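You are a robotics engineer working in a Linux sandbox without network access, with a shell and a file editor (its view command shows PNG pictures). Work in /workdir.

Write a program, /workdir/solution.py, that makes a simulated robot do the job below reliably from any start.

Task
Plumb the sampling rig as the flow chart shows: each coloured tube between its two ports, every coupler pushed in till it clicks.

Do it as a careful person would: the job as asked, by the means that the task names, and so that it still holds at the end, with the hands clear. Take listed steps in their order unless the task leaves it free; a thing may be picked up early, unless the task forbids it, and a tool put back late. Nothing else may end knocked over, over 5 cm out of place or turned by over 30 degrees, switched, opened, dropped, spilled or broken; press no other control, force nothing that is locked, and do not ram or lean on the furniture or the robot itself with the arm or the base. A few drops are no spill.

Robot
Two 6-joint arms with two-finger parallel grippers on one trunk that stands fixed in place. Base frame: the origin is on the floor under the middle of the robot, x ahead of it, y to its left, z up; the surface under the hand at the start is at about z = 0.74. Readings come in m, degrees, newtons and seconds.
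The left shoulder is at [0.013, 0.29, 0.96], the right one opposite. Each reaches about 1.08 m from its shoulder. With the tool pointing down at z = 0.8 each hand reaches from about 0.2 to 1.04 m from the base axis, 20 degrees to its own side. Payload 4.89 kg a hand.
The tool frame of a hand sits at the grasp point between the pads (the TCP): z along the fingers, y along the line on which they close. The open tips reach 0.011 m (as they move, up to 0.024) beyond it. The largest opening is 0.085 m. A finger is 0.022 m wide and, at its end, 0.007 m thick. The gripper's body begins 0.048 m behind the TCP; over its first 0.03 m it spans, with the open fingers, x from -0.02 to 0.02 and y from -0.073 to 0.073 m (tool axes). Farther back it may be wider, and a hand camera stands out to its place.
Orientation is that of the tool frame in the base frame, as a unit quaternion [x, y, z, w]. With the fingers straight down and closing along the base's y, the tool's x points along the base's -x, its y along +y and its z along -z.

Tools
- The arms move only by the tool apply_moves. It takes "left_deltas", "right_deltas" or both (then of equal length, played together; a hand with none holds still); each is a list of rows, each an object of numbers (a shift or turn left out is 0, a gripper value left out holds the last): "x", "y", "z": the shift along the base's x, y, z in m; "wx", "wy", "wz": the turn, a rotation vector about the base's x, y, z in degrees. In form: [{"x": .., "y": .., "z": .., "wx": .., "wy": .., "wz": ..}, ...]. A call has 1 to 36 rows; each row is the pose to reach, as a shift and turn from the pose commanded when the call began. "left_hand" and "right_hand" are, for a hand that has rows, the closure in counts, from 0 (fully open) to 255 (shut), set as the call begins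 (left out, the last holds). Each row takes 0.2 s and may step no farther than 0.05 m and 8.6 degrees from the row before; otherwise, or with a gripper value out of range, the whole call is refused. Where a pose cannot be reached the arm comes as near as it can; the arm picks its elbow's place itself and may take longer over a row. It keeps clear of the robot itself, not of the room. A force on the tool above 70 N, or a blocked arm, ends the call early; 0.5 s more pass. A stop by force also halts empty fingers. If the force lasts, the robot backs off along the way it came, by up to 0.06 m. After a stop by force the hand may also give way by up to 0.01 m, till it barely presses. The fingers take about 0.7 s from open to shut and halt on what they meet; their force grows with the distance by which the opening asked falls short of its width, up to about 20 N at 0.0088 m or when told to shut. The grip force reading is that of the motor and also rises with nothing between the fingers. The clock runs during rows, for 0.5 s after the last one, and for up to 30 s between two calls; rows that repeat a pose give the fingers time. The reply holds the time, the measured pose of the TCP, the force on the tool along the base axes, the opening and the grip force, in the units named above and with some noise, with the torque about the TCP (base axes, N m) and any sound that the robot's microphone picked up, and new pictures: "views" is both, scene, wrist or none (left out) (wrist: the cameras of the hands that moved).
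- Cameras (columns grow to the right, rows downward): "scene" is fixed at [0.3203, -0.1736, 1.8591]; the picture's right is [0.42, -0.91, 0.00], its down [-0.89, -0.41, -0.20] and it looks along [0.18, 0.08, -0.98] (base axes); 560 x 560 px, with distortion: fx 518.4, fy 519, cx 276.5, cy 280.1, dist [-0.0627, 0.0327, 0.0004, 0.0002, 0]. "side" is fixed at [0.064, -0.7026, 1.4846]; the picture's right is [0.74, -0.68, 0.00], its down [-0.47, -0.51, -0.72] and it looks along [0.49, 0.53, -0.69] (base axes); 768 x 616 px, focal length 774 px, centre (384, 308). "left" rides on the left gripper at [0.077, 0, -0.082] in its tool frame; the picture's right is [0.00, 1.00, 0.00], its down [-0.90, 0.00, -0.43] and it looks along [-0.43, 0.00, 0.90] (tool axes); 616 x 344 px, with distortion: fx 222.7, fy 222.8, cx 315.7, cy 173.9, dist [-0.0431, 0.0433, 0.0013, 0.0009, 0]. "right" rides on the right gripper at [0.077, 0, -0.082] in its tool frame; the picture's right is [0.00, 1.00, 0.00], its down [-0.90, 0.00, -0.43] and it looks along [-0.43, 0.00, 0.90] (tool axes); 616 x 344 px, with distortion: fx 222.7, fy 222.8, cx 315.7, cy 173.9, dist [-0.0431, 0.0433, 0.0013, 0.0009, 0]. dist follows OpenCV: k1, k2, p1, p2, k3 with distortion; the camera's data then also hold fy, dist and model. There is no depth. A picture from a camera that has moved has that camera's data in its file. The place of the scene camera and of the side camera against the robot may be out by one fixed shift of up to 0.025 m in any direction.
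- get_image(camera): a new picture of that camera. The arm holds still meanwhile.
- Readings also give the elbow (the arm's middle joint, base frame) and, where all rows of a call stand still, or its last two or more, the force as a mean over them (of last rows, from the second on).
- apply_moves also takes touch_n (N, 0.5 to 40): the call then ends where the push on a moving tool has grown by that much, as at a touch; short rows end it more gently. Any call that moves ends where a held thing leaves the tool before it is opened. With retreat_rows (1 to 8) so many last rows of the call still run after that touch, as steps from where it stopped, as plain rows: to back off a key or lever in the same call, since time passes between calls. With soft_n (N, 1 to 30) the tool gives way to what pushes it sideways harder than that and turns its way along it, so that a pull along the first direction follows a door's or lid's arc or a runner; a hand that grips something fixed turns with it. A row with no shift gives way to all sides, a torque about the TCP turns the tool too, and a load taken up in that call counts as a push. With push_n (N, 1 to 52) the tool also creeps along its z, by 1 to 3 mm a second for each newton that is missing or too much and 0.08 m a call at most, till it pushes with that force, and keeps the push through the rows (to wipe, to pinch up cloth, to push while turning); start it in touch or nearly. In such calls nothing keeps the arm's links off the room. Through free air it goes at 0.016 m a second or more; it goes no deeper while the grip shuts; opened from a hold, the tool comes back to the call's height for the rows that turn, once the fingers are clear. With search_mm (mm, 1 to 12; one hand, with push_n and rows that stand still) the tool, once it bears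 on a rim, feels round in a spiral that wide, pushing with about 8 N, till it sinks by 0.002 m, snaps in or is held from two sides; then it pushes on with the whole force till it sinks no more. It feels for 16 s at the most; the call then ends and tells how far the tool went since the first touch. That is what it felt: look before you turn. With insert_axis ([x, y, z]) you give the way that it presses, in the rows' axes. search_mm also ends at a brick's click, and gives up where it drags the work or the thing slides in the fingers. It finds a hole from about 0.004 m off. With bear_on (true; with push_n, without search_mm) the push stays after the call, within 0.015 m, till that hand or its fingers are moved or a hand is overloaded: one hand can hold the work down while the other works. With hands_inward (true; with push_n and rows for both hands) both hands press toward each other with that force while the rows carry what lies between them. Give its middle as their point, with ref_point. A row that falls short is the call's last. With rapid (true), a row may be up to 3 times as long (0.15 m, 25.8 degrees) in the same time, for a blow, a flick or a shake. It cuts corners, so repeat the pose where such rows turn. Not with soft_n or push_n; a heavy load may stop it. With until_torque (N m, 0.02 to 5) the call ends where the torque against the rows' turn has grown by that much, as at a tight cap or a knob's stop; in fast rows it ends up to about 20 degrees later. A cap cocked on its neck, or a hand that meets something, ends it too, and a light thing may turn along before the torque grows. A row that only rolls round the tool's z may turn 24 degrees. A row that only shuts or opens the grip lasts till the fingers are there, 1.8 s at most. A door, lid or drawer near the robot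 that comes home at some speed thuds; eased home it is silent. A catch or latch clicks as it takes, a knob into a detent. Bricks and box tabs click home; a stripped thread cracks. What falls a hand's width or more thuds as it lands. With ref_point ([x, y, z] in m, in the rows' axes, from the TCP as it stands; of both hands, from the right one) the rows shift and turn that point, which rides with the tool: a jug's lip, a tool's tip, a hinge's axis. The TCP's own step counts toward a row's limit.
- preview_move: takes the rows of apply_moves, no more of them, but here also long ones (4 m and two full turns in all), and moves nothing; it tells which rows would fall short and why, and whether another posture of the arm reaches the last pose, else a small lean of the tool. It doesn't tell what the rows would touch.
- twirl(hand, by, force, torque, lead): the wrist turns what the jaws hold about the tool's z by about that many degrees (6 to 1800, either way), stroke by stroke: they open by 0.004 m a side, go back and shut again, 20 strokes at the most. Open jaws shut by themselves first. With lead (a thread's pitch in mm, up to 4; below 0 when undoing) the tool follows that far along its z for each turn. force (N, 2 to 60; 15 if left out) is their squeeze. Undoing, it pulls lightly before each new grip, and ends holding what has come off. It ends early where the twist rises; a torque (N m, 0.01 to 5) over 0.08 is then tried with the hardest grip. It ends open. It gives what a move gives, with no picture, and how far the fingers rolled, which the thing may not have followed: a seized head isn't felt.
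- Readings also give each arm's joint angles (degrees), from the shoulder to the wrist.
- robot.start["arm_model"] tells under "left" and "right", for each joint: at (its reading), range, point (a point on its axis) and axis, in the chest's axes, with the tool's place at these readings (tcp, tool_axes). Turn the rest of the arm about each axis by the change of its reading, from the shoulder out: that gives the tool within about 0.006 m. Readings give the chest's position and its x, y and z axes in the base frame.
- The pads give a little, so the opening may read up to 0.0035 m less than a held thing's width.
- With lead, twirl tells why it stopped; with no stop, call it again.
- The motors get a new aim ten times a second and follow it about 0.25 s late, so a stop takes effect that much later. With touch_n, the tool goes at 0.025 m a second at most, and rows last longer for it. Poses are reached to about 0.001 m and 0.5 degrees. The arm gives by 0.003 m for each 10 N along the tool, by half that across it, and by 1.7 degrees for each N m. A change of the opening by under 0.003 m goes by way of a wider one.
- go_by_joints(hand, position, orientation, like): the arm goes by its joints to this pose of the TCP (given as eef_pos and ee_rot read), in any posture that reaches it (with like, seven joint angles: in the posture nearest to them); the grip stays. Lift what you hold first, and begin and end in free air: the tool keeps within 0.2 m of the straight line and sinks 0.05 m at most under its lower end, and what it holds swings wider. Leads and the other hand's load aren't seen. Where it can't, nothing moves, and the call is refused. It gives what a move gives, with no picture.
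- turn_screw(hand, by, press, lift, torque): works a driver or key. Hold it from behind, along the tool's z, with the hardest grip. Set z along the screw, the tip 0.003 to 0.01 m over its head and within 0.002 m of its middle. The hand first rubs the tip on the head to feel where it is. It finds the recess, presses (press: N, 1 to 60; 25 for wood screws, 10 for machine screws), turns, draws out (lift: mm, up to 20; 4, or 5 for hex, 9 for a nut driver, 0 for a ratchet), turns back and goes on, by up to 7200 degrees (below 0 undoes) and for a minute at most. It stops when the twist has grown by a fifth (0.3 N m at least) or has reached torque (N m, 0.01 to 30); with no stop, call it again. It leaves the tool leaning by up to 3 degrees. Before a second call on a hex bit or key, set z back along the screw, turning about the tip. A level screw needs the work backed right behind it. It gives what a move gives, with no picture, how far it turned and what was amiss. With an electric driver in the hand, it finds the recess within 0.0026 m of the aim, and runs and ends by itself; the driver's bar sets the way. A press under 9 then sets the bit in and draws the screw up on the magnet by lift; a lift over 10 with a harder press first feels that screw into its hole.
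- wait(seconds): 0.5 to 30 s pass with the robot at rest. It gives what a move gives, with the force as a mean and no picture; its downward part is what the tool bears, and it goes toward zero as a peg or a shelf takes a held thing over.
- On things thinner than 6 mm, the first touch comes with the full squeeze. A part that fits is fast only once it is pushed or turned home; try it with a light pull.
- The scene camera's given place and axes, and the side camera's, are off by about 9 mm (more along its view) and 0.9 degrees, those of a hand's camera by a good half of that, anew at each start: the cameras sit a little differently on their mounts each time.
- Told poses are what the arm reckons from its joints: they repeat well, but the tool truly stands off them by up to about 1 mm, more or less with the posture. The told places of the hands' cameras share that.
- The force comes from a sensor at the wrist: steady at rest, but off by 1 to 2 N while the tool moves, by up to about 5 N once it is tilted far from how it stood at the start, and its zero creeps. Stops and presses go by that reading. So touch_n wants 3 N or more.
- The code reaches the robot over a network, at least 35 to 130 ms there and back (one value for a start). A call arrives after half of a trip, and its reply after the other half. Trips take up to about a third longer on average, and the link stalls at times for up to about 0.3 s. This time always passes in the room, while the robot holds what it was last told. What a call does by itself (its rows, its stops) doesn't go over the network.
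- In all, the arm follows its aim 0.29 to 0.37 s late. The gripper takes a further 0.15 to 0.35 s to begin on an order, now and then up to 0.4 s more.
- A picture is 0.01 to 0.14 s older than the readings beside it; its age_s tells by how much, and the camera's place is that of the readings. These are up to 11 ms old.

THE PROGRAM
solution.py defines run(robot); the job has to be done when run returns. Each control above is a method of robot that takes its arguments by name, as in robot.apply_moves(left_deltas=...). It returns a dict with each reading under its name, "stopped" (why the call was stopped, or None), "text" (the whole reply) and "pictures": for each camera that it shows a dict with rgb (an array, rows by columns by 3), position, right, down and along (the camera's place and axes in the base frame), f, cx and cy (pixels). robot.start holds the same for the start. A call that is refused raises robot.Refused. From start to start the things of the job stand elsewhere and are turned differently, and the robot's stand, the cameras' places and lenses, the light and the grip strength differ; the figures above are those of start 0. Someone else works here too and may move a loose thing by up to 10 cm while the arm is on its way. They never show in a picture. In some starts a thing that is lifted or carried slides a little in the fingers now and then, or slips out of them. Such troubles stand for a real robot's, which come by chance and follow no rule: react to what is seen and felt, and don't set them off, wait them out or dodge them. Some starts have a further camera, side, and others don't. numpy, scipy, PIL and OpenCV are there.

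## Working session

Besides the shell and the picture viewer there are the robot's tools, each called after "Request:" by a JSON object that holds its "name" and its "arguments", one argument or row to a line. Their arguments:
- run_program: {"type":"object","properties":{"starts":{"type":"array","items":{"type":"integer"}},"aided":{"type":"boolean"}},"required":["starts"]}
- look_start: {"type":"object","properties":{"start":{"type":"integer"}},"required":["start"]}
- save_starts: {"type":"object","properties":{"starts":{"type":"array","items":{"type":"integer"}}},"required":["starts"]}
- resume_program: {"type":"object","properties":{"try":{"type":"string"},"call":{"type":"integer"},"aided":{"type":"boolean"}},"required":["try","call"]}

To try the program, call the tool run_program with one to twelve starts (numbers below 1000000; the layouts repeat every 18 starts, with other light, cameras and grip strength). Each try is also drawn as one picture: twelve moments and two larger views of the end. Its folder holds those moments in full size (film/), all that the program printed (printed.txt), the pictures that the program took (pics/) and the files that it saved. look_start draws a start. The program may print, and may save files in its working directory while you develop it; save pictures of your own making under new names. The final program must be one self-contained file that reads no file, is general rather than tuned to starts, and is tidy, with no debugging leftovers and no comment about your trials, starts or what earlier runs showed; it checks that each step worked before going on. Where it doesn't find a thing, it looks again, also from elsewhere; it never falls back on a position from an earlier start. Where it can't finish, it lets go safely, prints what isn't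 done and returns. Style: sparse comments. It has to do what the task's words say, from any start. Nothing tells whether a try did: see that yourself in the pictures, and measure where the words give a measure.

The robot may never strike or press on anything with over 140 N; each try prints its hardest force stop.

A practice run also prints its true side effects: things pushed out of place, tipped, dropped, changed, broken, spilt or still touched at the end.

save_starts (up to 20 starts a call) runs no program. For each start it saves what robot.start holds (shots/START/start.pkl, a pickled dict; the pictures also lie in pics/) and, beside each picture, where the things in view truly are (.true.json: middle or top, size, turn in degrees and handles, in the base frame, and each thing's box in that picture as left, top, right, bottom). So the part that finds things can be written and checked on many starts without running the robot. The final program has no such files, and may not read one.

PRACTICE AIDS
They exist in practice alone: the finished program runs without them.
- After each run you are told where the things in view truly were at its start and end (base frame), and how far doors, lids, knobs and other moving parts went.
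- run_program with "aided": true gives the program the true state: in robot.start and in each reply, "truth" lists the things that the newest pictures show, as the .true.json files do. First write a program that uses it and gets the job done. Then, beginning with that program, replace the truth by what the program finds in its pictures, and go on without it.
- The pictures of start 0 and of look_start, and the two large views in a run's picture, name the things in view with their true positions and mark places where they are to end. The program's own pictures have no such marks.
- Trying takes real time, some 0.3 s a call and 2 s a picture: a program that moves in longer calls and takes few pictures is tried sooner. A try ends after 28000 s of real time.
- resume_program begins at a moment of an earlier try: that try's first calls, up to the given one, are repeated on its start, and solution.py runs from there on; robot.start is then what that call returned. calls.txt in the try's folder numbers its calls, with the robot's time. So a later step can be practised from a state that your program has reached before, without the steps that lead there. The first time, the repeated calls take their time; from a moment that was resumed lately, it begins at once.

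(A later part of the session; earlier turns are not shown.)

```bash
cd /workdir && cat src/p1.py src/p4.py
```

```text
"""Plumb the sampling rig: each coloured tube between its two ports, every coupler clicked in.

Work frame: origin on the bench under the middle of the rig's front, x into the rig, y to the left, z up.
A hand pose is (x, y, z, yaw, tilt, roll) of the pinch point, where a coupler's axis lies between the pads.
"""
import functools
import itertools
from collections import Counter, namedtuple

import cv2
import numpy as np
from scipy import ndimage
from scipy.optimize import least_squares
from scipy.sparse.csgraph import dijkstra
from scipy.spatial import cKDTree
from scipy.spatial.transform import Rotation

BENCH_Z = 0.74
PORT_Z = 0.045
PORTS = {"sample OUT": 0.262, "sensor OUT": 0.17, "sensor IN": 0.11, "meter IN": 0.03,
         "meter OUT": -0.03, "pump OUT": -0.11, "pump IN": -0.17, "waste IN": -0.262}
CHART = {"blue": ("sample OUT", "sensor IN"), "green": ("sensor OUT", "meter IN"),
         "yellow": ("meter OUT", "pump IN"), "red": ("pump OUT", "waste IN")}
HUE_SATURATION = {"blue": (218, 0.64), "green": (133, 0.48), "yellow": (43, 0.68), "red": (2, 0.7)}
LANDMARKS = {"blue": (0.0455, 0.262, 0.115), "red": (0.0455, -0.262, 0.115), "yellow": (0.046, 0.14, 0.086)}

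PINCH = 0.0205
WIDE, NARROW, SHUT = 150, 180, 255
OPENINGS = {WIDE: 0.035, NARROW: 0.025}
X, Y, Z = np.eye(3)
INWARD, _, UP, _, LEAN, _ = np.eye(6)


def wrap(angle):
    return (angle + 180) % 360 - 180


def unit(v):
    return v / np.maximum(np.linalg.norm(v, axis=-1, keepdims=True), 1e-9)


def bearing(v):
    return np.degrees(np.arctan2(v[..., 1], v[..., 0]))


def attitude(yaw, pitch=0.0, roll=0.0):
    """Axes whose x has this bearing and rises by pitch."""
    return Rotation.from_euler("ZXY", np.stack(np.broadcast_arrays(yaw, roll, -pitch), -1), degrees=True).as_matrix()


def pose_at(point, yaw, tilt, roll=0.0):
    return np.array([*point, yaw, tilt, roll], float)


def place(pose, points):
    return pose[:3] + np.asarray(points) @ attitude(*pose[3:]).T


def backed(pose, distance):
    """The pose drawn back along the fingers."""
    return np.r_[place(pose, distance * Z), pose[3:]]


def port_point(name):
    return np.array([0, PORTS[name], PORT_Z])


def corners(*ranges):
    return np.array(list(itertools.product(*ranges)), float)


def between(waypoints, count):
    return np.concatenate([np.linspace(a, b, count + 1, axis=-2)[..., 1:, :]
                           for a, b in zip(waypoints, waypoints[1:])], axis=-2)


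def finger_parts(opening):
    """Convex pieces of both fingers, about the pinch point."""
    h = opening / 2
    pad = corners((-0.011, 0.011), (h, h + 0.013), (-0.004, 0.04))
    link = np.vstack([corners((-0.014, 0.014), (h, h + 0.032), (0.038,)),
                      corners((-0.02, 0.02), (h,), (0.055,)),
                      corners((-0.02, 0.02), (0.0, 0.062 + 0.3 * h), (0.088, 0.1))])
    return [part * (1, s, 1) for part in (pad, link) for s in (1, -1)]


class Arm:
    def __init__(self, name, start):
        self.name = name
        self.side = 1 if name == "left" else -1
        self.origin, self.heading = np.array([0, 0, BENCH_Z]), 0.0
        self.aim = np.zeros(6)
        self.read(start)
        self.resync()
        picture = start["pictures"][name]
        axes = np.array([picture["right"], picture["down"], picture["along"]])
        self.mount = np.r_[axes @ (picture["position"] - self.tcp), 0, 0, 0]

    def read(self, reply):
        self.tcp = np.array(reply[self.name + "_eef_pos"])
        self.rot = Rotation.from_quat(reply[self.name + "_ee_rot"]).as_matrix()
        self.opening = reply[self.name + "_opening"]
        force = reply.get(self.name + "_mean force", reply[self.name + "_wrist_force"])
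        self.force = np.array(force) @ attitude(self.heading)

    def to_base(self, pose):
        frame = attitude(self.heading)
        rot = frame @ attitude(*pose[3:]) * (-1, 1, -1)
        return self.origin + frame @ pose[:3] - PINCH * rot[:, 2], rot

    def from_base(self, tcp, rot):
        frame = attitude(self.heading)
        yaw, roll, dip = Rotation.from_matrix(frame.T @ rot * (-1, 1, -1)).as_euler("ZXY", degrees=True)
        yaw = self.aim[3] + wrap(yaw - self.aim[3])
        return pose_at((tcp + PINCH * rot[:, 2] - self.origin) @ frame, yaw, -dip, roll)

    @property
    def pose(self):
        return self.from_base(self.tcp, self.rot)

    @property
    def parked(self):
        return pose_at((np.array([0.45, self.side * 0.68, 1.08]) - self.origin) @ attitude(self.heading), 0, 0)

    def resync(self):
        self.aim = self.pose

    def halt(self, poses, on_line):
        """Work out the commanded pose after a call that ended early."""
        way = between([self.aim, *poses], 30)
        self.aim = way[len(way) // 2]
        self.resync()
        if on_line:
            self.aim = way[np.linalg.norm(way[:, :3] - self.aim[:3], axis=1).argmin()]

    def set_frame(self, origin, heading):
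        commanded = self.to_base(self.aim)
        self.origin, self.heading = np.array(origin), heading
        self.aim = self.from_base(*commanded)

    def steps(self, waypoints, step, turn):
        poses = [self.aim]
        for goal in waypoints:
            change = goal - poses[-1]
            count = max(1, np.linalg.norm(change[:3]) / step, np.linalg.norm(change[3:]) / turn)
            poses += list(np.linspace(poses[-1], goal, int(np.ceil(count - 1e-6)) + 1)[1:])
        return poses[1:]

    def rows(self, poses):
        tcp0, rot0 = self.to_base(self.aim)
        rows = []
        for tcp, rot in map(self.to_base, poses):
            turn = Rotation.from_matrix(rot @ rot0.T).as_rotvec(degrees=True)
            rows.append(dict(zip(("x", "y", "z", "wx", "wy", "wz"), np.r_[tcp - tcp0, turn].tolist())))
        return rows


class View:
    """A picture from a hand's camera, placed in the work frame."""

    def __init__(self, arm, picture):
        self.arm, self.tcp, self.rot, self.opening = arm, arm.tcp, arm.rot, arm.opening
        self.rgb = np.asarray(picture["rgb"])
        self.told = np.array([picture["right"], picture["down"], picture["along"]]).T
        self.focal = np.array([picture["f"], picture.get("fy", picture["f"])])
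        self.centre = np.array([picture["cx"], picture["cy"]])
        self.dist = np.array(picture.get("dist", np.zeros(5)), float)
        self.locate(arm.origin, arm.heading, arm.mount)
        self.clear = np.ones(self.rgb.shape[:2], np.float32)
        for part in finger_parts(self.opening):
            outline = self.project(place(arm.pose, part)).clip(-2000, 2000)
            cv2.fillConvexPoly(self.clear, cv2.convexHull(outline.astype(np.int32)), 0)
        self.clear = cv2.erode(self.clear, np.ones((7, 7)))
        self.colour = colour_maps(self.rgb, self.clear > 0)

    def locate(self, origin, heading, mount):
        frame = attitude(heading)
        self.eye = (self.tcp + self.told @ mount[:3] - origin) @ frame
        self.axes = frame.T @ self.told @ Rotation.from_rotvec(mount[3:], degrees=True).as_matrix()

    def project(self, points):
        q = (points - self.eye) @ self.axes
        depth = np.maximum(q[..., 2], 1e-3)
        x, y = q[..., 0] / depth, q[..., 1] / depth
        k1, k2, p1, p2, k3 = self.dist
        r = np.minimum(x * x + y * y, 4.0)
        gain = 1 + r * (k1 + r * (k2 + r * k3)) + np.clip(2 * (p1 * y + p2 * x), -0.1, 0.1)
        return np.stack([x * gain + p2 * r, y * gain + p1 * r], -1) * self.focal + self.centre

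    def sample(self, image, points):
        uv = self.project(points).clip(-9, 9000).astype(np.float32)
        flat = uv.reshape(-1, uv.shape[-2], 2)
        return cv2.remap(image, flat, None, cv2.INTER_LINEAR).reshape(uv.shape[:-1] + image.shape[2:])


def colour_maps(rgb, clear):
    """For each tube colour, how surely each pixel shows it, with the bench taken as grey."""
    image = rgb.astype(np.float32)
    grey = np.median(image[clear], axis=0) + 1
    hue, saturation, value = cv2.split(cv2.cvtColor(image / grey, cv2.COLOR_RGB2HSV))
    vivid = saturation * value / (value + 0.15)
    return {name: np.clip(2 * vivid / full - 0.43, 0, 1) * np.clip((26 - abs(wrap(hue - middle))) / 10, 0, 1)
            for name, (middle, full) in HUE_SATURATION.items()}


class Hands:
    """Moves both arms and keeps track of their commanded poses."""

    def __init__(self, robot):
        self.robot = robot
        self.arms = [Arm(name, robot.start) for name in ("left", "right")]
        self.clicked = False

    def can_reach(self, paths):
        poses = {arm: arm.steps(path, 0.15, 45) for arm, path in paths.items()}
        count = max(map(len, poses.values()))
        call = {arm.name + "_deltas": arm.rows(way + way[-1:] * (count - len(way))) for arm, way in poses.items()}
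        try:
            return "short" not in self.robot.preview_move(**call)["text"]
        except self.robot.Refused:
            return False

    def move(self, paths, grip=None, step=0.045, turn=8.0, rest=0, **options):
        """Take each arm through its waypoints; False if one was stopped or fell short."""
        poses = {arm: arm.steps(path, step, turn) for arm, path in paths.items()}
        count = max(map(len, poses.values())) + rest
        for first in range(0, count, 36):
            call, parts = dict(options), {}
            for arm, way in poses.items():
                parts[arm] = [way[min(i, len(way) - 1)] for i in range(first, min(first + 36, count))]
                call[arm.name + "_deltas"] = arm.rows(parts[arm])
                if grip is not None:
                    call[arm.name + "_hand"] = int(grip)
            try:
                reply = self.robot.apply_moves(**call)
            except self.robot.Refused:
                return False
            self.clicked |= any(sound in str(reply.get("heard")) for sound in ("snap", "click"))
            for arm in self.arms:
                arm.read(reply)
            if reply["stopped"] or "short" in reply["text"]:
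                for arm, part in parts.items():
                    arm.halt(part, on_line="row's line" in reply["text"])
                return False
            for arm, part in parts.items():
                arm.aim = part[-1]
        return True

    def go(self, arm, *waypoints, **options):
        return self.move({arm: waypoints or [arm.aim]}, **options)

    def look(self, arm):
        return View(arm, self.robot.get_image(camera=arm.name)["pictures"][arm.name])

    def look_from(self, pose_for, **options):
        self.move({arm: [pose_for(arm.side)] for arm in self.arms}, rest=1, **options)
        return [self.look(arm) for arm in self.arms]


TILT, CARRY_Z, GRIP_BACK = 15.0, 0.068, 0.002
DETOURS = ((0.3, 0.5, 0), (0.5, 0.5, 0.06), (0.5, 0.5, 0.12), (1, 1, 0.08))
UNITS = ((0.262, 0.032, 0.106), (0.14, 0.064, 0.086), (0, 0.064, 0.096), (-0.14, 0.064, 0.086), (-0.262, 0.032, 0.106))
RIG = np.vstack([corners((0,), np.linspace(y - half, y + half, 11), (0.03, 0.06, top)) for y, half, top in UNITS]
                + [corners((-0.003,), np.linspace(-0.31, 0.31, 50), (0.002,)),
                   corners(np.linspace(0, 0.07, 6), (-0.31, 0.31), (0.002,)),
                   corners(np.linspace(0, 0.07, 6), (-0.294, 0.294), (0.06, 0.106)),
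                   corners((0.03, 0.045, 0.06), (-0.277, -0.262, -0.247, -0.14, 0.247, 0.262, 0.277), (0.124,))])

Move = namedtuple("Move", "cost tube node grip grasp way port")


def clearance(poses, points, radii, grip=NARROW):
    """Least gap between these balls and the hand as it comes down its fingers' line to each pose."""
    poses = np.atleast_2d(poses)
    x, y, z = np.moveaxis((points - poses[:, None, :3]) @ attitude(*poses[:, 3:].T), -1, 0)
    top = z + radii + 0.003
    width = OPENINGS[grip] / 2 + np.interp(top, (0, 0.006, 0.035, 0.0425, 0.09), (0.007, 0.013, 0.013, 0.032, 0.054))
    depth = np.interp(top, (0.035, 0.055, 0.095, 0.1), (0.011, 0.02, 0.02, 0.038))
    fingers = np.maximum.reduce([abs(y) - width, abs(x) - depth, -0.0035 - z])
    camera = np.maximum.reduce([abs(y) - 0.03, abs(x + 0.021) - 0.077, 0.1 - z])
    return (np.minimum(fingers, camera) - radii).min(-1)


def obstacles(tubes):
    return (np.vstack([RIG] + [tube.beads for tube in tubes]),
            np.concatenate([np.full(len(RIG), 0.003)] + [BEAD_RADII for _ in tubes]))


def grasp_at(point, yaw, tilt):
    """The pose that pinches this point with the fingers' corners just off the bench."""
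    lowest = 0.0008 + 0.0035 * np.cos(np.radians(tilt)) + 0.011 * abs(np.sin(np.radians(tilt)))
    return pose_at((*point[:2], max(point[2], lowest)), yaw, tilt)


def coupler_grasp(end):
    return grasp_at(place(end, -GRIP_BACK * X), end[3], TILT + end[4])


def in_port(end, port):
    return (abs(end - seated_pose(port)) < (0.012, 0.005, 0.005, 15, 20)).all()


def ramp(value, start, full, most=1.0):
    return np.clip((value - start) / (full - start), 0, most)


def drag(tube, node, paths, let_go=False, rubbing=1.0):
    """How the tube comes to lie when a node is led along each path of (x, y, turn).

    The tube is a springy rod that rubs on the bench. Gives its nodes, its links' bearings and its worst new kink.
    """
    i, j = np.ogrid[:len(ARC), :len(LINKS)]
    lever = (1.0 * (j < i) - (j < node)) * LINKS
    reach = np.c_[np.ones((len(ARC), 2)), lever]
    bend = np.diff(np.eye(2 + len(LINKS))[2:], axis=0)
    springs = np.r_[1e4, 100, np.full(13, 50), 100, 1e4]
    friction = rubbing * np.where(np.isin(i[:, 0], COUPLER_NODES), 52, 4)
    for end in {0, 1} - set(tube.loose):
        friction[abs(i[:, 0] - COUPLER_NODES[end]) < 2] = 1e5
    start, held = np.r_[tube.nodes[node, :2], np.radians(tube.angles)], [0, 1, 2 + node]
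    state, nodes = np.tile(start, (len(paths), 1)), tube.nodes[:, :2]
    rest = first_rest = 0.7 * bend @ start

    def shape():
        along = np.stack([np.cos(state[:, 2:]), np.sin(state[:, 2:])], -1)
        ways = np.hstack([np.tile(np.eye(2), (len(state), 1, 1)), along @ [[0, 1], [-1, 0]]])
        return state[:, None, :2] + lever @ along, ways

    for step in range(paths.shape[1] + 2 * let_go):
        stiffness = bend.T * springs @ bend
        if step < paths.shape[1]:
            state[:, held] = start[held] + paths[:, step] * (1, 1, np.pi / 180)
            stiffness[held, held] = 1e14
        for _ in range(6):
            now, ways = shape()
            weight = friction / (np.linalg.norm(now - nodes, axis=-1) + 2e-4)
            wall = 1e6 * ((now[..., 0] > -0.006) & (abs(now[..., 1]) < 0.31) & (friction < 1e5))
            pull = weight[..., None] * (now - nodes) + wall[..., None] * (now + 0.005) * (1, 0)
            slope = ((reach.T @ pull) * ways).sum(-1) + (state @ bend.T - rest) * springs @ bend
            curvature = (reach.T * (weight + wall)[:, None]) @ reach * (ways @ np.swapaxes(ways, 1, 2)) + stiffness
            state -= np.linalg.solve(curvature, slope[..., None])[..., 0].clip(-0.3, 0.3)
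        nodes, rest = shape()[0], np.clip(rest, state @ bend.T - 0.3, state @ bend.T + 0.3)
    kink = np.degrees(abs(rest - first_rest).max(1))
    return np.dstack([nodes, np.full(nodes.shape[:2], 0.005)]), np.degrees(state[:, 2:]), kink


def has_slack(tube, node, goals):
    """Whether the node can go to each goal without pulling at a plugged end."""
    tail = (16, 2)[tube.loose[0]]
    span = np.linalg.norm(goals[:, :3] - tube.nodes[tail], axis=1)
    return (span < 0.94 * abs(ARC[node] - ARC[tail])) | (len(tube.loose) == 2)


def finished_loop(colour):
    left, right = (PORTS[port] for port in CHART[colour])
    across = np.cos(np.linspace(0, np.pi, 60))
    out = (1 - across ** 2) ** 0.4
    line = np.c_[TAIL - HALF_BODY - 0.1 * out, (left + right + (left - right) * across) / 2, PORT_Z - 0.02 * out ** 2]
    return Tube(colour, [seated_pose(port) for port in CHART[colour]], line, CHART[colour])


def intrusion(beads, colour):
    """How much of a tube lies where the finished loop of this colour hangs; 1 for about a hand's width."""
    left, right = (PORTS[port] for port in CHART[colour])
    depth = np.minimum.reduce([left - beads[..., 1], beads[..., 1] - right, beads[..., 0] + 0.13])
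    return np.sqrt(ramp(depth, -0.02, 0.01).sum(-1) / 20)


def contact(beads, other):
    gaps = cKDTree(other.beads[:, :2]).query(beads[..., :2], distance_upper_bound=0.03)[0]
    return ramp(gaps.min(-1), 0.025, 0.008)


def jostling(beads, other):
    """Contact with the other tube, counted the worse the nearer it lies free to the bench's front edge."""
    return contact(beads, other) * (0.4 + (len(other.loose) == 2) * ramp(other.nodes[:, 0].min(), -0.22, -0.28))


def tangling(tube, waypoints):
    """How surely leading the tube this way would sweep along, or wind it round, one that lies on it."""
    return tube.burdened + sum(contact(between(waypoints, 20)[..., 3:, :], other) for other in tube.under)


def blocking(beads, other):
    """How much a tube keeps the hand from the loose couplers of the other."""
    return sum(ramp(clearance(coupler_grasp(other.ends[end]), beads, BEAD_RADII), 0.012, 0) for end in other.loose)


class Planner:
    """Chooses what to do next: plug a coupler in, or first shift a tube that is in the way or hard to get at."""

    def __init__(self, rig_distance):
        self.nearest = max(-0.245, 0.3 - rig_distance)
        self.tubes, self.next_up, self.careful, self.bad_spots = [], None, True, []
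        self.shifted, self.failures = Counter(), Counter()

    def note(self, move, done):
        if not done:
            self.failures[move.tube.colour] += 1
            self.bad_spots.append(move.grasp)
        elif not move.port:
            self.shifted[move.tube.colour, self.next_up.colour] += 1

    def others(self, tube):
        return [other for other in self.tubes if other is not tube]

    def tried_at(self, points):
        return sum(1.0 * (np.linalg.norm(points[..., :2] - spot[:2], axis=-1) < 0.015) for spot in self.bad_spots)

    def straying(self, nodes):
        """How near each lie comes to the bench's edges, or to the hidden side of the rig."""
        x, y = nodes[..., 0], abs(nodes[..., 1])
        return (ramp(x.min(1), -0.25, -0.285, 9) ** 2 + ramp(x.max(1), 0, 0.04, 9) ** 2
                + ramp(y.max(1), 0.53, 0.57, 9) ** 2 + ramp(x.min(1), self.nearest, self.nearest - 0.1))

    def awkwardness(self, nodes, angles, end, others):
        """For each lie, how hard this end is to take and plug in; under 1 will do."""
        poses = np.tile(pose_at(RADIUS * Z, 0, TILT), (len(nodes), 1))
        poses[:, :2], poses[:, 3] = nodes[:, COUPLER_NODES[end], :2], end_yaws(angles)[:, end]
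        return (ramp(clearance(poses, *obstacles(others)), 0.02, 0, 2) + ramp(abs(poses[:, 3]), 135, 170, 3)
                + 0.5 * self.tried_at(poses))

    def room(self, tube, node, grasps, grip, others):
        far = abs(BEAD_ARC - ARC[node]) > 0.09
        return np.minimum(clearance(grasps, *obstacles(others), grip),
                          clearance(grasps, tube.beads[far], BEAD_RADII[far], grip))

    def routes(self, tube):
        """Ways to carry each loose coupler to its port, with how the tube would then lie."""
        for end in tube.loose:
            node, port, grasp = COUPLER_NODES[end], tube.ports[end], coupler_grasp(tube.ends[end])
            if in_port(tube.ends[end], port):
                yield Move(-1, tube, node, NARROW, coupler_grasp(seated_pose(port)) - 0.003 * INWARD, [], port), None
            elif tube.seen[node] and self.tried_at(grasp) < 2:
                lifted = backed(grasp, max(CARRY_Z - grasp[2], 0.02) / np.cos(np.radians(grasp[4])))
                out = np.r_[min(lifted[0], -0.06), lifted[1:]]
                over = pose_at((-0.06, PORTS[port], CARRY_Z), 0, TILT)
                for moved, turned, detour in DETOURS[:1 if len(tube.loose) == 1 else None]:
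                    via = out + np.repeat((moved, turned), 3) * (over - out)
                    via[0] = min(via[0], max(via[0] - detour, self.nearest + 0.03))
                    risk = tangling(tube, [out, via, over])
                    if self.careful and risk > 0.7:
                        continue
                    path = between([grasp, out, via, over, over + 0.045 * INWARD], 6) - grasp
                    lie = drag(tube, node, path[None, :, [0, 1, 3]]) if len(tube.loose) == 2 else None
                    cost = 1.5 * risk + 2 * detour + 0.3 * self.tried_at(grasp) + abs(grasp[4] - TILT) / 20
                    yield Move(cost, tube, node, NARROW, grasp, [lifted, out, via, over], port), lie

    def plugs(self, routes, others):
        """The routes that are open with these other tubes about, best first."""
        moves = []
        for move, lie in routes:
            room = self.room(move.tube, move.node, move.grasp, NARROW, others)[0]
            cost = move.cost + 0.3 * ramp(room, 0.01, 0)
            if lie:
                cost += self.awkwardness(*lie[:2], 1 - COUPLER_NODES.index(move.node), others)[0]
                cost += 0.3 * self.straying(lie[0])[0] + lie[2][0] / 30
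                cost += sum(jostling(BEADS @ lie[0], other)[0] for other in others if other.loose)
            if room > 0 or not move.way:
                moves.append(move._replace(cost=cost))
        return sorted(moves, key=lambda move: move.cost)

    def holds(self, tube):
        """Places to take the tube for shifting it, as (cost, node, grip, grasp, skew)."""
        first, last = (1 if 0 in tube.loose else 10), (17 if 1 in tube.loose else 8)
        for node, flip in itertools.product((1, 3, 4, 6, 8, 10, 12, 14, 15, 17), (0, 180)):
            if not (first <= node <= last and tube.seen[node] and tube.nodes[node, 0] > -0.31):
                continue
            bare = node not in COUPLER_NODES
            grip, yaw = WIDE if bare else NARROW, tube.angles[node - 1:node + 1].mean() + flip
            skews, tilts = corners((0, -25, 25, -40, 40) if bare else (0,), (0, 15, 30, 38)).T
            point = tube.nodes[node] * (1, 1, not bare)
            grasps = np.array([grasp_at(point, wrap(yaw + skew), tilt) for skew, tilt in zip(skews, tilts)])
            room = self.room(tube, node, grasps, grip, self.others(tube))
            costs = 0.5 * bare + abs(skews) / 100 + tilts / 150 + 0.3 * ramp(room, 0.01, 0) + self.tried_at(grasps)
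            costs[(room < 0) | (abs(grasps[:, 3]) > 165)] = np.inf
            best = costs.argmin()
            if costs[best] < np.inf:
                yield costs[best], node, grip, grasps[best], skews[best]

    def judge(self, tube, nodes, angles, stuck):
        """For each lie of the tube, how much it hinders the one that is next up, and how untidy it is otherwise."""
        beads, others, next_up = BEADS @ nodes, self.others(tube), self.next_up
        ends = np.array([self.awkwardness(nodes, angles, end, others) for end in tube.loose])
        sprung = (len(tube.loose) == 2) * ramp(np.ptp(angles, axis=1), 50, 130)
        untidy = self.straying(nodes) + sprung + 0.3 * ends.sum(0) + ends.min(0)
        for other in others:
            untidy += jostling(beads, other) + 0.3 * blocking(beads, other)
            untidy += intrusion(beads, other.colour) * (0.15 if other.loose else 0.5)
        if tube is next_up:
            covered = sum(contact(beads, other) for other in tube.under)
            return ends.min(0) + ramp(self.straying(nodes), 0, 1) + covered, untidy
        if stuck:
            return blocking(beads, next_up) + contact(beads, next_up), untidy
        return intrusion(beads, next_up.colour) + contact(beads, next_up), untidy

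    def shifts(self, tube, stuck):
        """Moves that slide this tube to where it hinders less."""
        hinders, untidy = (value[0] for value in self.judge(tube, tube.nodes[None], tube.angles[None], stuck))
        if hinders < 0.9 or self.shifted[tube.colour, self.next_up.colour] >= (5 if stuck else 2):
            return []
        far, heading, turn = corners((0.035, 0.07, 0.11, 0.16), np.radians(range(0, 360, 30)), (-40, -20, 0, 20, 40)).T
        changes = np.zeros((len(far), 6))
        changes[:, 0], changes[:, 1], changes[:, 3] = far * np.cos(heading), far * np.sin(heading), turn
        fixed = obstacles([other for other in self.others(tube) if len(other.loose) < 2])
        moves = []
        for cost, node, grip, grasp, skew in sorted(self.holds(tube), key=lambda hold: hold[0])[:12]:
            goals, lifted = grasp + changes, backed(grasp, 0.018)
            free = has_slack(tube, node, goals) & (clearance(goals, *obstacles(self.others(tube)), grip) > 0.003)
            free &= (goals[:, 0] > self.nearest) & (goals[:, 0] < -0.05) & (abs(goals[:, 3]) < 160)
            for share in (0.2, 0.4, 0.6, 0.8):
                free &= clearance(lifted + share * changes, *fixed) > 0
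            risk = tangling(tube, [grasp, goals]) + np.zeros(len(goals))
            if self.careful:
                free &= risk < 0.7
            if not free.any():
                continue
            paths = between([0 * changes[free], changes[free]], 8)[..., [0, 1, 3]] + (0, 0, skew)
            lies = [drag(tube, node, paths, let_go=True, rubbing=rubbing) for rubbing in (1.0, 0.3)]
            hindering, mess = np.mean([self.judge(tube, *lie[:2], stuck) for lie in lies], axis=0)
            costs = 2 * (hindering - hinders) + mess - min(untidy, 1) + lies[0][2] / 10
            costs += cost + (1.5 * far + abs(turn) / 300 + 3 * risk)[free]
            costs[(hindering > hinders - 0.3) | (mess > untidy + 3) | (costs > (9 if stuck else 0))] = np.inf
            moves += [Move(costs[i], tube, node, grip, grasp, [lifted, lifted + changes[free][i], goals[free][i]], None)
                      for i in costs.argsort()[:3] if costs[i] < np.inf]
        return moves

    def best_shifts(self, tubes, stuck):
        return sorted((move for tube in tubes for move in self.shifts(tube, stuck)), key=lambda move: move.cost)[:12]

    def best_order(self, routes):
        """The order of the unfinished tubes in which they get least in each other's way."""

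        @functools.lru_cache(maxsize=None)
        def trouble(tube, before):
            others = [finished_loop(other.colour) if other in before else other for other in self.others(tube)]
            plugs = self.plugs(routes[tube], others)
            in_the_way = [intrusion(other.beads, tube.colour) * (1 + 1.5 * other.burdened) + (other in tube.under)
                          for other in others if other.loose]
            return (min(plugs[0].cost, 2) if plugs else 2.5) + sum(in_the_way)

        def total(order):
            first = order[0]
            urgency = 20 * (len(first.loose) == 1) + 10 * first.burdened + 25 * (first.nodes[:, 0].min() < -0.32)
            urgency -= 15 * (self.failures[first.colour] // 3)
            return sum(0.8 ** i * trouble(tube, frozenset(order[:i])) for i, tube in enumerate(order)) - urgency

        return min(itertools.permutations(routes), key=total) if routes else ()

    def moves(self, tubes):
        """Worthwhile moves, the best first."""
        self.tubes = tubes
        for self.careful in (True, False):
            routes = {tube: list(self.routes(tube)) for tube in tubes if tube.loose}
            for tube in self.best_order(routes):
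                self.next_up, plugs = tube, self.plugs(routes[tube], self.others(tube))
                if plugs or tube.burdened:
                    yield from self.best_shifts([other for other in routes if other is not tube], stuck=False) + plugs
                if not (self.careful and tube.burdened):
                    yield from self.best_shifts(routes, stuck=True)

    def resting_place(self, move):
        """A clear place near its port at which to put a carried coupler down."""
        tube, port = move.tube, port_point(move.port)
        spots = corners((-0.07, -0.11, -0.15, -0.19), port[1] + np.linspace(-0.16, 0.16, 9), (RADIUS,),
                        (-100, -50, 0, 50, 100), (TILT,), (0,))
        spots = spots[has_slack(tube, move.node, spots)]
        paths = between(np.broadcast_arrays(move.grasp, *move.way, spots), 6) - move.grasp
        nodes, angles, kink = drag(tube, move.node, paths[..., [0, 1, 3]], let_go=True)
        costs = self.judge(tube, nodes, angles, stuck=True)[1] + kink / 10 + np.linalg.norm(spots[:, :3] - port, axis=1)
        costs += 9 * ramp(clearance(spots, *obstacles(self.others(tube))), 0.012, 0)
        return spots[(costs + ramp(nodes[..., 0].min(1), -0.2, -0.28)).argmin()]
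```

```bash
cd /workdir && cat src/p2.py src/p3.py; cat dev/wrap.py dev/faults.py dev/story.py
```

```text
def landmark_spots(view, colour):
    """Middles of the cap-sized patches of a colour, taken at the height of that landmark."""
    cell = 0.002
    span = np.arange(-0.45, 0.45, cell)
    grid = np.stack(np.meshgrid(span + view.eye[0], span + view.eye[1], [LANDMARKS[colour][2]]), -1)[:, :, 0]
    mask = (view.sample(view.colour[colour] * view.clear, grid) > 0.5).astype(np.uint8)
    mask = cv2.morphologyEx(mask, cv2.MORPH_CLOSE, np.ones((5, 5)))
    mask = cv2.morphologyEx(mask, cv2.MORPH_OPEN, np.ones((5, 5) if colour == "yellow" else (9, 9)))
    count, labels = cv2.connectedComponents(mask)
    patches = [grid[labels == i][:, :2] for i in range(1, count)]
    return [patch.mean(0) for patch in patches if 4e-4 < len(patch) * cell ** 2 < 25e-4]


def rig_from_landmarks(views):
    """Origin and heading that put the two bottle caps and the laser label on patches of their colours."""
    model = np.array(list(LANDMARKS.values()))[:, :2]
    spots = [[spot for view in views for spot in landmark_spots(view, colour)] for colour in LANDMARKS]
    fits = []
    for found in map(np.array, itertools.product(*spots)):
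        heading = wrap(bearing(found[0] - found[1]) - 90)
        origins = found - model @ attitude(heading)[:2, :2].T
        if abs(heading) < 50 and np.linalg.norm(origins - origins.mean(0), axis=1).max() < 0.014:
            fits.append([*origins.mean(0), heading])
    return np.median(fits, axis=0) if fits else None


def find_rig(hands):
    views = []
    for x, y, z in ((0.55, 0.26, 1.05), (0.62, 0.19, 1.1), (0.42, 0.36, 1.1), (0.66, 0.42, 1.15)):
        views += hands.look_from(lambda side: pose_at((x, side * y, z - BENCH_Z), 0, 18), grip=NARROW)
        fit = rig_from_landmarks(views)
        if fit is not None:
            for arm in hands.arms:
                arm.set_frame([fit[0], fit[1], BENCH_Z], fit[2])
            return True
    return False


def spot_port(view, name, reach):
    """Pixel of the port's dark hole, looked for within reach of where it should be."""
    cell, half = 0.0004, 19
    point = port_point(name)
    around = point + corners((0,), (-0.008, 0.008), (-0.008, 0.008))
    if unit(point - view.eye)[0] < 0.5 or view.sample(view.clear, around).min() < 1:
        return None
    span = np.arange(-half - int(reach / cell), half + int(reach / cell) + 1) * cell
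    grid = point + span[None, :, None] * Y + span[:, None, None] * Z
    patch = view.sample(view.rgb.mean(2, dtype=np.float32), grid)
    radius = np.hypot(*np.mgrid[-half:half + 1, -half:half + 1]) * cell
    hole = cv2.GaussianBlur((radius > 0.0032).astype(np.float32), None, 1.5)
    _, score, _, (col, row) = cv2.minMaxLoc(cv2.matchTemplate(patch, hole, cv2.TM_CCOEFF_NORMED))
    return view.project(grid[row + half, col + half]) if score > 0.75 else None


def calibrate(arm, views):
    """Fit the rig's place and the camera's mount to the port holes; True if they agree well."""
    prior = np.r_[arm.origin, arm.heading, arm.mount]
    spread = np.array([0.02, 0.02, 0.004, 3, 0.004, 0.004, 0.004, 0.5, 0.5, 0.5])

    def misfit(x):
        for view in views:
            view.locate(x[:3], x[3], x[4:])
        errors = [view.project(point) - pixel for view, point, pixel in seen]
        return np.r_[np.ravel(errors) / 0.3, (x - prior) / spread]

    x = prior
    for reach in (0.018, 0.005):
        seen = [(view, port_point(name), spot_port(view, name, reach)) for view in views for name in PORTS]
        seen = [entry for entry in seen if entry[2] is not None]
        x = least_squares(misfit, x, x_scale=spread, loss="soft_l1").x
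        errors = 0.3 * np.linalg.norm(misfit(x)[:-len(x)].reshape(-1, 2), axis=1)
    if (errors < 1).sum() < max(10, 0.75 * len(errors)):
        misfit(prior)
        return False
    arm.mount = x[4:]
    arm.set_frame(x[:3], x[3])
    print("cal", arm.name, len(errors), np.median(errors).round(2), errors.max().round(2), x[:4].round(4), ((x - prior) * np.where(spread < 0.1, 1000, 1)).round(2))  #DBG
    return True


def measure_rig(hands):
    views, pending = [], list(hands.arms)
    for y, back in ((0.18, 0.0), (0.21, 0.025)):
        for x, shift, z, yaw, tilt in ((-0.04, 0, 0.125, 0, 2), (-0.065, 0.04, 0.095, -38, 22),
                                       (-0.05, 0.06, 0.06, 0, 24), (-0.06, 0, 0.075, 0, 38),
                                       (-0.05, -0.06, 0.06, 0, 24), (-0.065, -0.04, 0.095, 38, 22)):
            views += hands.look_from(lambda side: pose_at((x - back, side * y + shift, z), yaw, tilt))
        pending = [arm for arm in pending if not calibrate(arm, [view for view in views if view.arm is arm])]
        if not pending:
            return True
    return False


RADIUS, HALF_BODY, TIP, TAIL, TUBE_LENGTH = 0.007, 0.013, 0.027, -0.023, 0.28


def prism(*rings):
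    """Corners of an eight-sided solid along x, from (x, radius across flats) pairs."""
    angles = np.radians(np.arange(22.5, 360, 45))
    return np.array([(x, 1.082 * r * np.cos(a), 1.082 * r * np.sin(a)) for x, r in rings for a in angles])


BODY = prism((-HALF_BODY, RADIUS), (HALF_BODY, RADIUS))
COLLAR = prism((TAIL, 0.0039), (-HALF_BODY, 0.0051))
STEM = prism((HALF_BODY, 0.003), (TIP, 0.0025))
STUB = prism((TAIL - 0.012, 0.0025), (TAIL, 0.0025))
SURROUND = prism((TAIL - 0.004, 0.006), (-HALF_BODY, 0.011), (HALF_BODY + 0.005, 0.011))
SAME_LEVEL = (0.01, 0.01, 0.00005, 20, 0.1)


def outside(view, solid, pixels):
    """How many pixels each pixel lies outside the outline of a convex solid."""
    hull = cv2.convexHull(view.project(solid).astype(np.float32))[:, 0].astype(float)
    normals = unit(np.roll(hull, -1, 0) - hull) @ [[0, -1], [1, 0]]
    return (pixels @ normals.T - (hull * normals).sum(1)).max(1)


def coupler_image(view, pose, pixels, bloat):
    def cover(solid, grow):
        return 0.5 + 0.5 * np.tanh(grow - outside(view, place(pose, solid), pixels))

    ahead = (view.eye - pose[:3]) @ attitude(*pose[3:])[:, 0]
    body, stub, collar = cover(BODY, bloat), cover(STUB, bloat), cover(COLLAR, 0)
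    if ahead > HALF_BODY:
        body *= 1 - cover(STEM, -bloat)
    if ahead < -HALF_BODY:
        body *= 1 - collar
    if ahead > TAIL:
        stub *= 1 - collar
    return np.maximum(body, stub)


def evidence(view, colour):
    """The colour's map, and a weight that is nil where a finger or another tube may hide it."""
    others = np.max([image for name, image in view.colour.items() if name != colour], axis=0)
    return view.colour[colour], view.clear * (cv2.dilate(others, np.ones((3, 3))) < 0.7)


def fit_coupler(views, colour, guess, spread=(0.01, 0.01, 0.01, 30, 10)):
    """Pose of the coupler whose outline best matches the views, and the share of mismatch."""
    pose, bloat = np.array(guess[:5], float), 0.4
    prior, spread = np.r_[pose, bloat], np.r_[spread, 0.3]
    for _ in range(2):
        patches = []
        for view in views:
            outline = view.project(place(pose, SURROUND))
            low, high = (np.clip(f(outline, 0), 0, view.clear.shape[::-1]).astype(int) for f in (np.min, np.max))
            pixels = np.mgrid[low[0]:high[0], low[1]:high[1]].reshape(2, -1).T
            shown, weight = (image[pixels[:, 1], pixels[:, 0]] for image in evidence(view, colour))
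            keep = (weight > 0.5) & (outside(view, place(pose, SURROUND), pixels) < 0)
            if keep.sum() > 60:
                patches.append((view, pixels[keep], shown[keep]))
        if not patches:
            return pose, 1.0

        def misfit(step):
            x = prior + (step - 1) * spread
            errors = [coupler_image(view, x[:5], pixels, x[5]) - shown for view, pixels, shown in patches]
            return np.concatenate(errors + [0.5 * (step - 1)])

        fit = least_squares(misfit, 1 + (np.r_[pose, bloat] - prior) / spread, diff_step=2e-3, max_nfev=20)
        *pose, bloat = prior + (fit.x - 1) * spread
        pose = np.array(pose)
    return pose, np.mean(fit.fun[:-6] ** 2)


def fit_held(view, colour, usual):
    """How far above its usual place a held coupler sits, its pitch, and the share of mismatch along its top."""
    span = np.linspace(-0.045, 0.04, 171)
    strip = corners(span, (-0.0012, 0, 0.0012), (0,)).reshape(-1, 3, 3)
    shown = view.sample(view.colour[colour], place(usual, strip)).mean(1)
    gain = np.cumsum(2 * shown - 1)
    rise, pitch = corners(np.arange(-0.012, 0.008, 0.0001), np.radians(np.arange(-30, 30, 0.5))).T
    eye = (view.eye - usual[:3]) @ attitude(*usual[3:])
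    error = shown.sum()
    for x, z, sign in ((TAIL, 0.0016, -1), (-HALF_BODY, 0.0046, 1), (HALF_BODY, 0.0078, -1)):
        x, z = x * np.cos(pitch) - z * np.sin(pitch), rise + x * np.sin(pitch) + z * np.cos(pitch)
        error = error + sign * np.interp(eye[0] + (x - eye[0]) * eye[2] / (eye[2] - z), span, gain)
    best = error.argmin()
    return rise[best], np.degrees(pitch[best]), error[best] / len(span)


def carve(views):
    """For each colour, the cells over the bench that show it in all views that see them."""
    grid = np.stack(np.meshgrid(np.arange(-0.38, 0.14, 0.002), np.arange(0.003, 0.07, 0.004),
                                np.arange(-0.68, 0.68, 0.002), indexing="ij"), -1)[..., [0, 2, 1]]
    grid = grid.astype(np.float32)
    votes, weights = np.zeros((2, *grid.shape[:3], len(CHART)), np.float32)
    for view in views:
        shown, weight = (np.dstack(images) for images in zip(*(evidence(view, colour) for colour in CHART)))
        seen = view.sample(np.dstack([shown * weight, weight]), grid)
        seen *= np.clip((0.62 - np.linalg.norm(grid - view.eye, axis=-1, keepdims=True)) / 0.1, 0, 1)
        votes += seen[..., :len(CHART)]
        weights += seen[..., len(CHART):]
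    filled = (votes > 1.2) & (votes > 0.78 * weights)
    filled[(grid[..., 0] > 0) & (abs(grid[..., 1]) < 0.3)] = False
    return {colour: grid[filled[..., i]].astype(float) for i, colour in enumerate(CHART)}


def thin_out(points, spacing):
    return points[np.unique(np.round(points / spacing), axis=0, return_index=True)[1]]


def arc_lengths(line):
    return np.r_[0, np.cumsum(np.linalg.norm(np.diff(line, axis=0), axis=1))]


def resample(line, count):
    arc = arc_lengths(line)
    return np.stack([np.interp(np.linspace(0, arc[-1], count), arc, column) for column in line.T], 1)


def seated_pose(port):
    return np.r_[port_point(port) - HALF_BODY * X, 0, 0]


def laid_flat(views, colour, pose):
    if abs(pose[2] - RADIUS) > 0.0033 or abs(pose[4]) > 8:
        return pose
    return fit_coupler(views, colour, [*pose[:2], RADIUS, pose[3], 0], spread=SAME_LEVEL)[0]


def find_couplers(views, colour, cells, known):
    """The known couplers, and those that fit the bulkiest lumps of cells, two at most."""
    bulk = cKDTree(cells).query_ball_point(cells, 0.009, return_length=True)
    tried, found, ends = [end[:3] for end in known], [], list(known)
    while len(tried) < 5 and sum(error < 0.04 for _, error in found) + len(known) < 2:
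        for point in tried:
            bulk[np.linalg.norm(cells - point, axis=1) < 0.022] = 0
        if bulk.max() < 70:
            break
        middle = cells[bulk.argmax()]
        for _ in range(3):
            lump = cells[np.linalg.norm(cells - middle, axis=1) < 0.018]
            middle = lump.mean(0)
        tried.append(middle)
        yaw = bearing(np.linalg.svd((lump - middle)[:, :2], full_matrices=False)[2][0])
        found.append(min((fit_coupler(views, colour, [*middle, yaw + flip, 0]) for flip in (0, 180)),
                         key=lambda fit: fit[1]))
    for pose, error in sorted(found, key=lambda fit: fit[1]):
        if error < 0.08 and all(np.linalg.norm(pose[:3] - end[:3]) > 0.012 for end in ends):
            ends.append(laid_flat(views, colour, pose))
    FITS[colour] = [round(float(error), 3) for _, error in found]  #DBG
    return ends[:2]
FITS = {}  #DBG


def trace(cells, ends):
    """The tube's middle line from the first coupler's tail to the second's, or as far as it is seen."""
    nodes, tree = thin_out(cells, 0.004), cKDTree(cells)
    for _ in range(3):
        nodes = np.array([cells[near].mean(0) for near in tree.query_ball_point(nodes, 0.008)])
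    nodes = thin_out(nodes, 0.003)
    for end in ends:
        nodes = nodes[np.linalg.norm(nodes - end[:3], axis=1) > -TAIL]
    nodes = np.vstack([place(end, TAIL * X) for end in ends] + [nodes])
    gaps = np.linalg.norm(nodes[:, None] - nodes, axis=2)
    path = [1]
    if len(ends) < 2:
        gaps[gaps > 0.05] = 0
        path = [np.nan_to_num(dijkstra(gaps, indices=0), posinf=-1).argmax()]
    before = dijkstra(1e6 * gaps ** 2, indices=0, return_predecessors=True)[1]
    while before[path[-1]] >= 0:
        path.append(before[path[-1]])
    line = resample(nodes[path[::-1]], 71)
    line[2:-2] = ndimage.uniform_filter1d(line, 5, axis=0)[2:-2]
    return line


LINKS = np.r_[TIP, -TAIL, np.full(14, TUBE_LENGTH / 14), -TAIL, TIP]
ARC = np.r_[0, np.cumsum(LINKS)]
COUPLER_NODES = (1, 17)
BEAD_ARC = np.linspace(0, ARC[-1], 77)
BEADS = np.array([np.interp(BEAD_ARC, ARC, row) for row in np.eye(len(ARC))]).T
BEAD_RADII = np.where(abs(np.minimum(BEAD_ARC, BEAD_ARC[::-1]) - TIP) < 0.01, RADIUS, 0.003)


def end_yaws(angles):
    """Bearings of the couplers, counted so that turning both to nil leaves the tube in a plain U."""
    return angles[..., [0, -1]] - (180, 360)


class Tube:
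    """A tube as a chain of nodes, from the tip of the coupler for its left port to that for its right one."""

    def __init__(self, colour, ends, line, seated, seen_length=np.inf):
        self.colour, self.ports, self.under = colour, CHART[colour], set()
        self.loose = [i for i, port in enumerate(self.ports) if port not in seated]
        tips = [place(end, TIP * X) for end in ends]
        nodes = np.vstack([tips[0], ends[0][:3], resample(line, 15), ends[1][:3], tips[1]])
        angles = np.degrees(np.unwrap(np.radians(bearing(np.diff(nodes, axis=0)))))
        self.seen = ARC - ARC[2] < seen_length
        if self.loose == [0] or (len(self.loose) == 2 and angles.mean() % 360 < 180):
            ends, nodes, angles, self.seen = ends[::-1], nodes[::-1], angles[::-1] + 180, self.seen[::-1]
        excess = {(0,): angles[-1] - 360, (1,): angles[0] - 180}.get(tuple(self.loose), angles.mean() - 270)
        self.nodes, self.angles, self.beads = nodes, angles - 360 * round(excess / 360), BEADS @ nodes
        self.ends = [np.r_[end[:3], yaw, end[4]] for end, yaw in zip(ends, end_yaws(self.angles))]

    @property
    def burdened(self):
        """Whether a tube with two free ends lies on it, which would be swept along if it moved."""
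        return any(len(other.loose) == 2 for other in self.under)


def find_tube(views, colour, cells, seated):
    """The tube of this colour or None; where its far end is hidden, it is taken to run straight on."""
    known = [seated_pose(port) for port in CHART[colour] if port in seated]
    ends = find_couplers(views, colour, cells, known) if len(cells) > 40 else []
    if not ends:
        return None
    line = trace(cells, ends)
    FITS[colour].append(round(float(arc_lengths(line)[-1]), 2))  #DBG
    if len(known) == 2 or (len(ends) == 2 and 0.7 < arc_lengths(line)[-1] / TUBE_LENGTH < 1.25):
        return Tube(colour, ends, line, seated)
    line = trace(cells, ends[:1])
    line = line[arc_lengths(line) < TUBE_LENGTH - 0.01]
    length = arc_lengths(line)[-1]
    yaw = bearing(line[-1] - line[-12]) if length > 0.04 else ends[0][3] + 180
    tail, middle = line[-1] + np.outer(TUBE_LENGTH - length - np.array([0, TAIL]), attitude(yaw)[:, 0])
    return Tube(colour, [ends[0], np.r_[middle, yaw, 0]], np.vstack([line, tail]), seated, length)


def note_crossings(views, pair):
    """Where two tubes cross, the one that is lower, or whose colour is broken there, lies under the other."""
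    lines = [resample(tube.nodes, 300) for tube in pair]
    from_tip = ARC[-1] / 2 * (1 - abs(np.linspace(-1, 1, 300)))
    coloured = np.flatnonzero((abs(from_tip - TIP) < 0.01) | (from_tip > ARC[2] + 0.005))

    def on_top(tube, line, i):
        piece = line[coloured[abs(coloured - i).argsort()[:17]]]
        return line[i, 2] / 0.005 + sum(view.sample(view.colour[tube.colour], piece).min() for view in views)

    gaps = np.linalg.norm(lines[0][:, None, :2] - lines[1][:, :2], axis=2)
    labels, count = ndimage.label(gaps < 0.003)
    for label in range(1, count + 1):
        top = int(np.argmax(list(map(on_top, pair, lines, ndimage.minimum_position(gaps, labels, label)))))
        pair[1 - top].under.add(pair[top])


def find_tubes(views, seated):
    tubes = [find_tube(views, colour, cells, seated) for colour, cells in carve(views).items()]
    tubes = [tube for tube in tubes if tube]
    for pair in itertools.combinations(tubes, 2):
        note_crossings(views, pair)
    return tubes


def shows_coupler(views, colour, port):
    body = place(seated_pose(port), corners((-0.006, 0, 0.006), (0,), (0.002,)))
    shown = sum(view.sample(view.colour[colour] * view.clear, body).sum() for view in views)
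    return shown >= 0.5 * sum(view.sample(view.clear, body).sum() for view in views)


import builtins, pickle as _pk, time as _tm
_LOG = []
def print(*a, **k):
    with open('full.txt', 'a') as f: builtins.print(*a, file=f, **k)
_ROUNDS = []
def _note(job, tubes, choice):
    m = choice[0] if choice else None
    _ROUNDS.append(dict(n=_W.n, seated=set(job.seated), frames=[(a.origin, a.heading, a.mount) for a in job.hands.arms],
        tubes={t.colour: dict(colour=t.colour, seen=t.seen, ends=t.ends, nodes=t.nodes, angles=t.angles, loose=t.loose, under=[u.colour for u in t.under]) for t in tubes},
        move=m and dict(m._asdict(), tube=m.tube.colour, arm=choice[1].name)))
    _pk.dump(_ROUNDS, open('rounds.pkl', 'wb'))
    print('ROUND', len(_ROUNDS), '#%d' % _W.n, m and (choice[1].name, m.tube.colour, m.node, m.port, round(float(m.cost), 2), m.grasp.round(3).tolist()))
    if m and not job.planner.careful: print('  CARELESS')
_run = run
def run(robot):
    class W:
        def __init__(s): s.start=robot.start; s.Refused=robot.Refused; s.f=open('log.pkl','wb'); _pk.dump(('start',{},robot.start),s.f); s.n=0
        def __getattr__(s,name):
            def f(**kw):
                try: r=getattr(robot,name)(**kw)
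                except robot.Refused as e:
                    print('   REFUSED',name,e); raise
                s.n+=1
                _pk.dump((name,kw,r),s.f); s.f.flush()
                ex=[l[:150] for l in r['text'].split('\n') if any(w in l for w in ('short','stopped','heard','went since'))]
                if ex: print('   #%d t=%s'%(s.n,r.get('clock')),' | '.join(ex))
                return r
            return f
    global _W
    _W=W()
    try: _run(_W)
    finally:
        t=open('full.txt').read()
        builtins.print(t.strip().split('\n')[-1], 'rounds', len(_ROUNDS), 'failed', t.count('FAILED'), 'cpu', round(_tm.process_time()))

_rng = np.random.default_rng(0)
_budget = [5]
def _chance(p):
    if _budget[0] > 0 and _rng.random() < p:
        _budget[0] -= 1
        return True
_carry, _line_up, _pick, _run2 = Job.carry, Job.line_up, Job.pick, run
def carry(self, arm, move):
    if move.way and _chance(0.1):
        way = list(between(move.way + ([move.way[-1] + np.r_[0.011, 0, -0.023, 0, 0, 0]] if move.port else []), 3))
        k = _rng.integers(1, len(way) + 1)
        self.hands.go(arm, move.way[0], *way[:k], step=0.02, turn=7)
        self.hands.go(arm, grip=NARROW, rest=2)
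        self.hands.go(arm, grip=SHUT, rest=1)
        print("  INJECT drop", k, len(way), arm.opening)
        return False
    return _carry(self, arm, move)
def line_up(self, arm, colour, port):
    pose = _line_up(self, arm, colour, port)
    if _chance(0.3):
        print("  INJECT refuse")
        return None
    return pose
def pick(self, arm, grasp, bare):
    if not bare and _chance(0.1):
        off = [(0, 0, 0.0035), (0.006, 0, 0), (-0.006, 0, 0), (0.004, 0, 0.003), (0, 0, 0.005)][_rng.integers(5)]
        print("  INJECT offset", off)
        grasp = np.r_[grasp[:3] + attitude(grasp[3]) @ off, grasp[3:]]
    return _pick(self, arm, grasp, bare)
_push_home, _plug = Job.push_home, Job.plug
class _Slip(Exception): pass
def push_home(self, arm):
    if _chance(0.12):
        print("  INJECT slip half in")
        raise _Slip
    ok = _push_home(self, arm)
    if _chance(0.1):
        print("  INJECT doubt", ok)
        return False
    return ok
_carry1 = carry
def carry(self, arm, move):
    try: return _carry1(self, arm, move)
    except _Slip:
        self.hands.go(arm, arm.pose, grip=NARROW, rest=6)
        return False
Job.push_home = push_home
Job.carry, Job.line_up, Job.pick = carry, line_up, pick
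def run(robot):
    global _rng
    _rng = np.random.default_rng(int(np.asarray(robot.start["pictures"]["left"]["rgb"]).sum()))
    _run2(robot)
from replay import *
import viz
def path_of(S,m):
    g=m['grasp']
    if m['port']:
        w=[g]+m['way'][1:]+[m['way'][-1]+0.045*S.INWARD]; return (S.between(w,6)-g)[None][...,[0,1,3]]
    return (S.between([g,m['way'][-1]],10)-g)[None][...,[0,1,3]]
def predict(S,t,m):
    p=path_of(S,m); skew=(m['grasp'][3]-t.angles[m['node']-1:m['node']+1].mean()+90)%180-90
    return S.drag(t,m['node'],p+(0,0,skew),not m['port'])[0][0]
if __name__=='__main__':
    S=allparts(); ims=[]
    for a in sys.argv[1:]:
        run,_,rng=a.partition(':'); R=Run(S,'runs/'+run)
        ks=range(len(R.R)) if not rng else [k-1 for p in rng.split(',') for k in range(int(p.split('-')[0]),int(p.split('-')[-1])+1)]
        for k in ks:
            T=R.tubes(k); m=R.R[k]['move']
            im=viz.draw(S,T,'%s r%d %s'%(run[9:],k+1,m and '%s %s n%d %s %.2f'%(m['arm'],m['tube'],m['node'],m['port'],m['cost'])))
            if m and len(m['way']):
                viz.chain(im,[m['grasp']]+list(m['way']),(255,255,255))
                if len(T[m['tube']].loose)==2 or not m['port']: viz.chain(im,predict(S,T[m['tube']],m),(255,0,255))
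            ims.append(im)
    mont(ims,'v/a.png',3)
```

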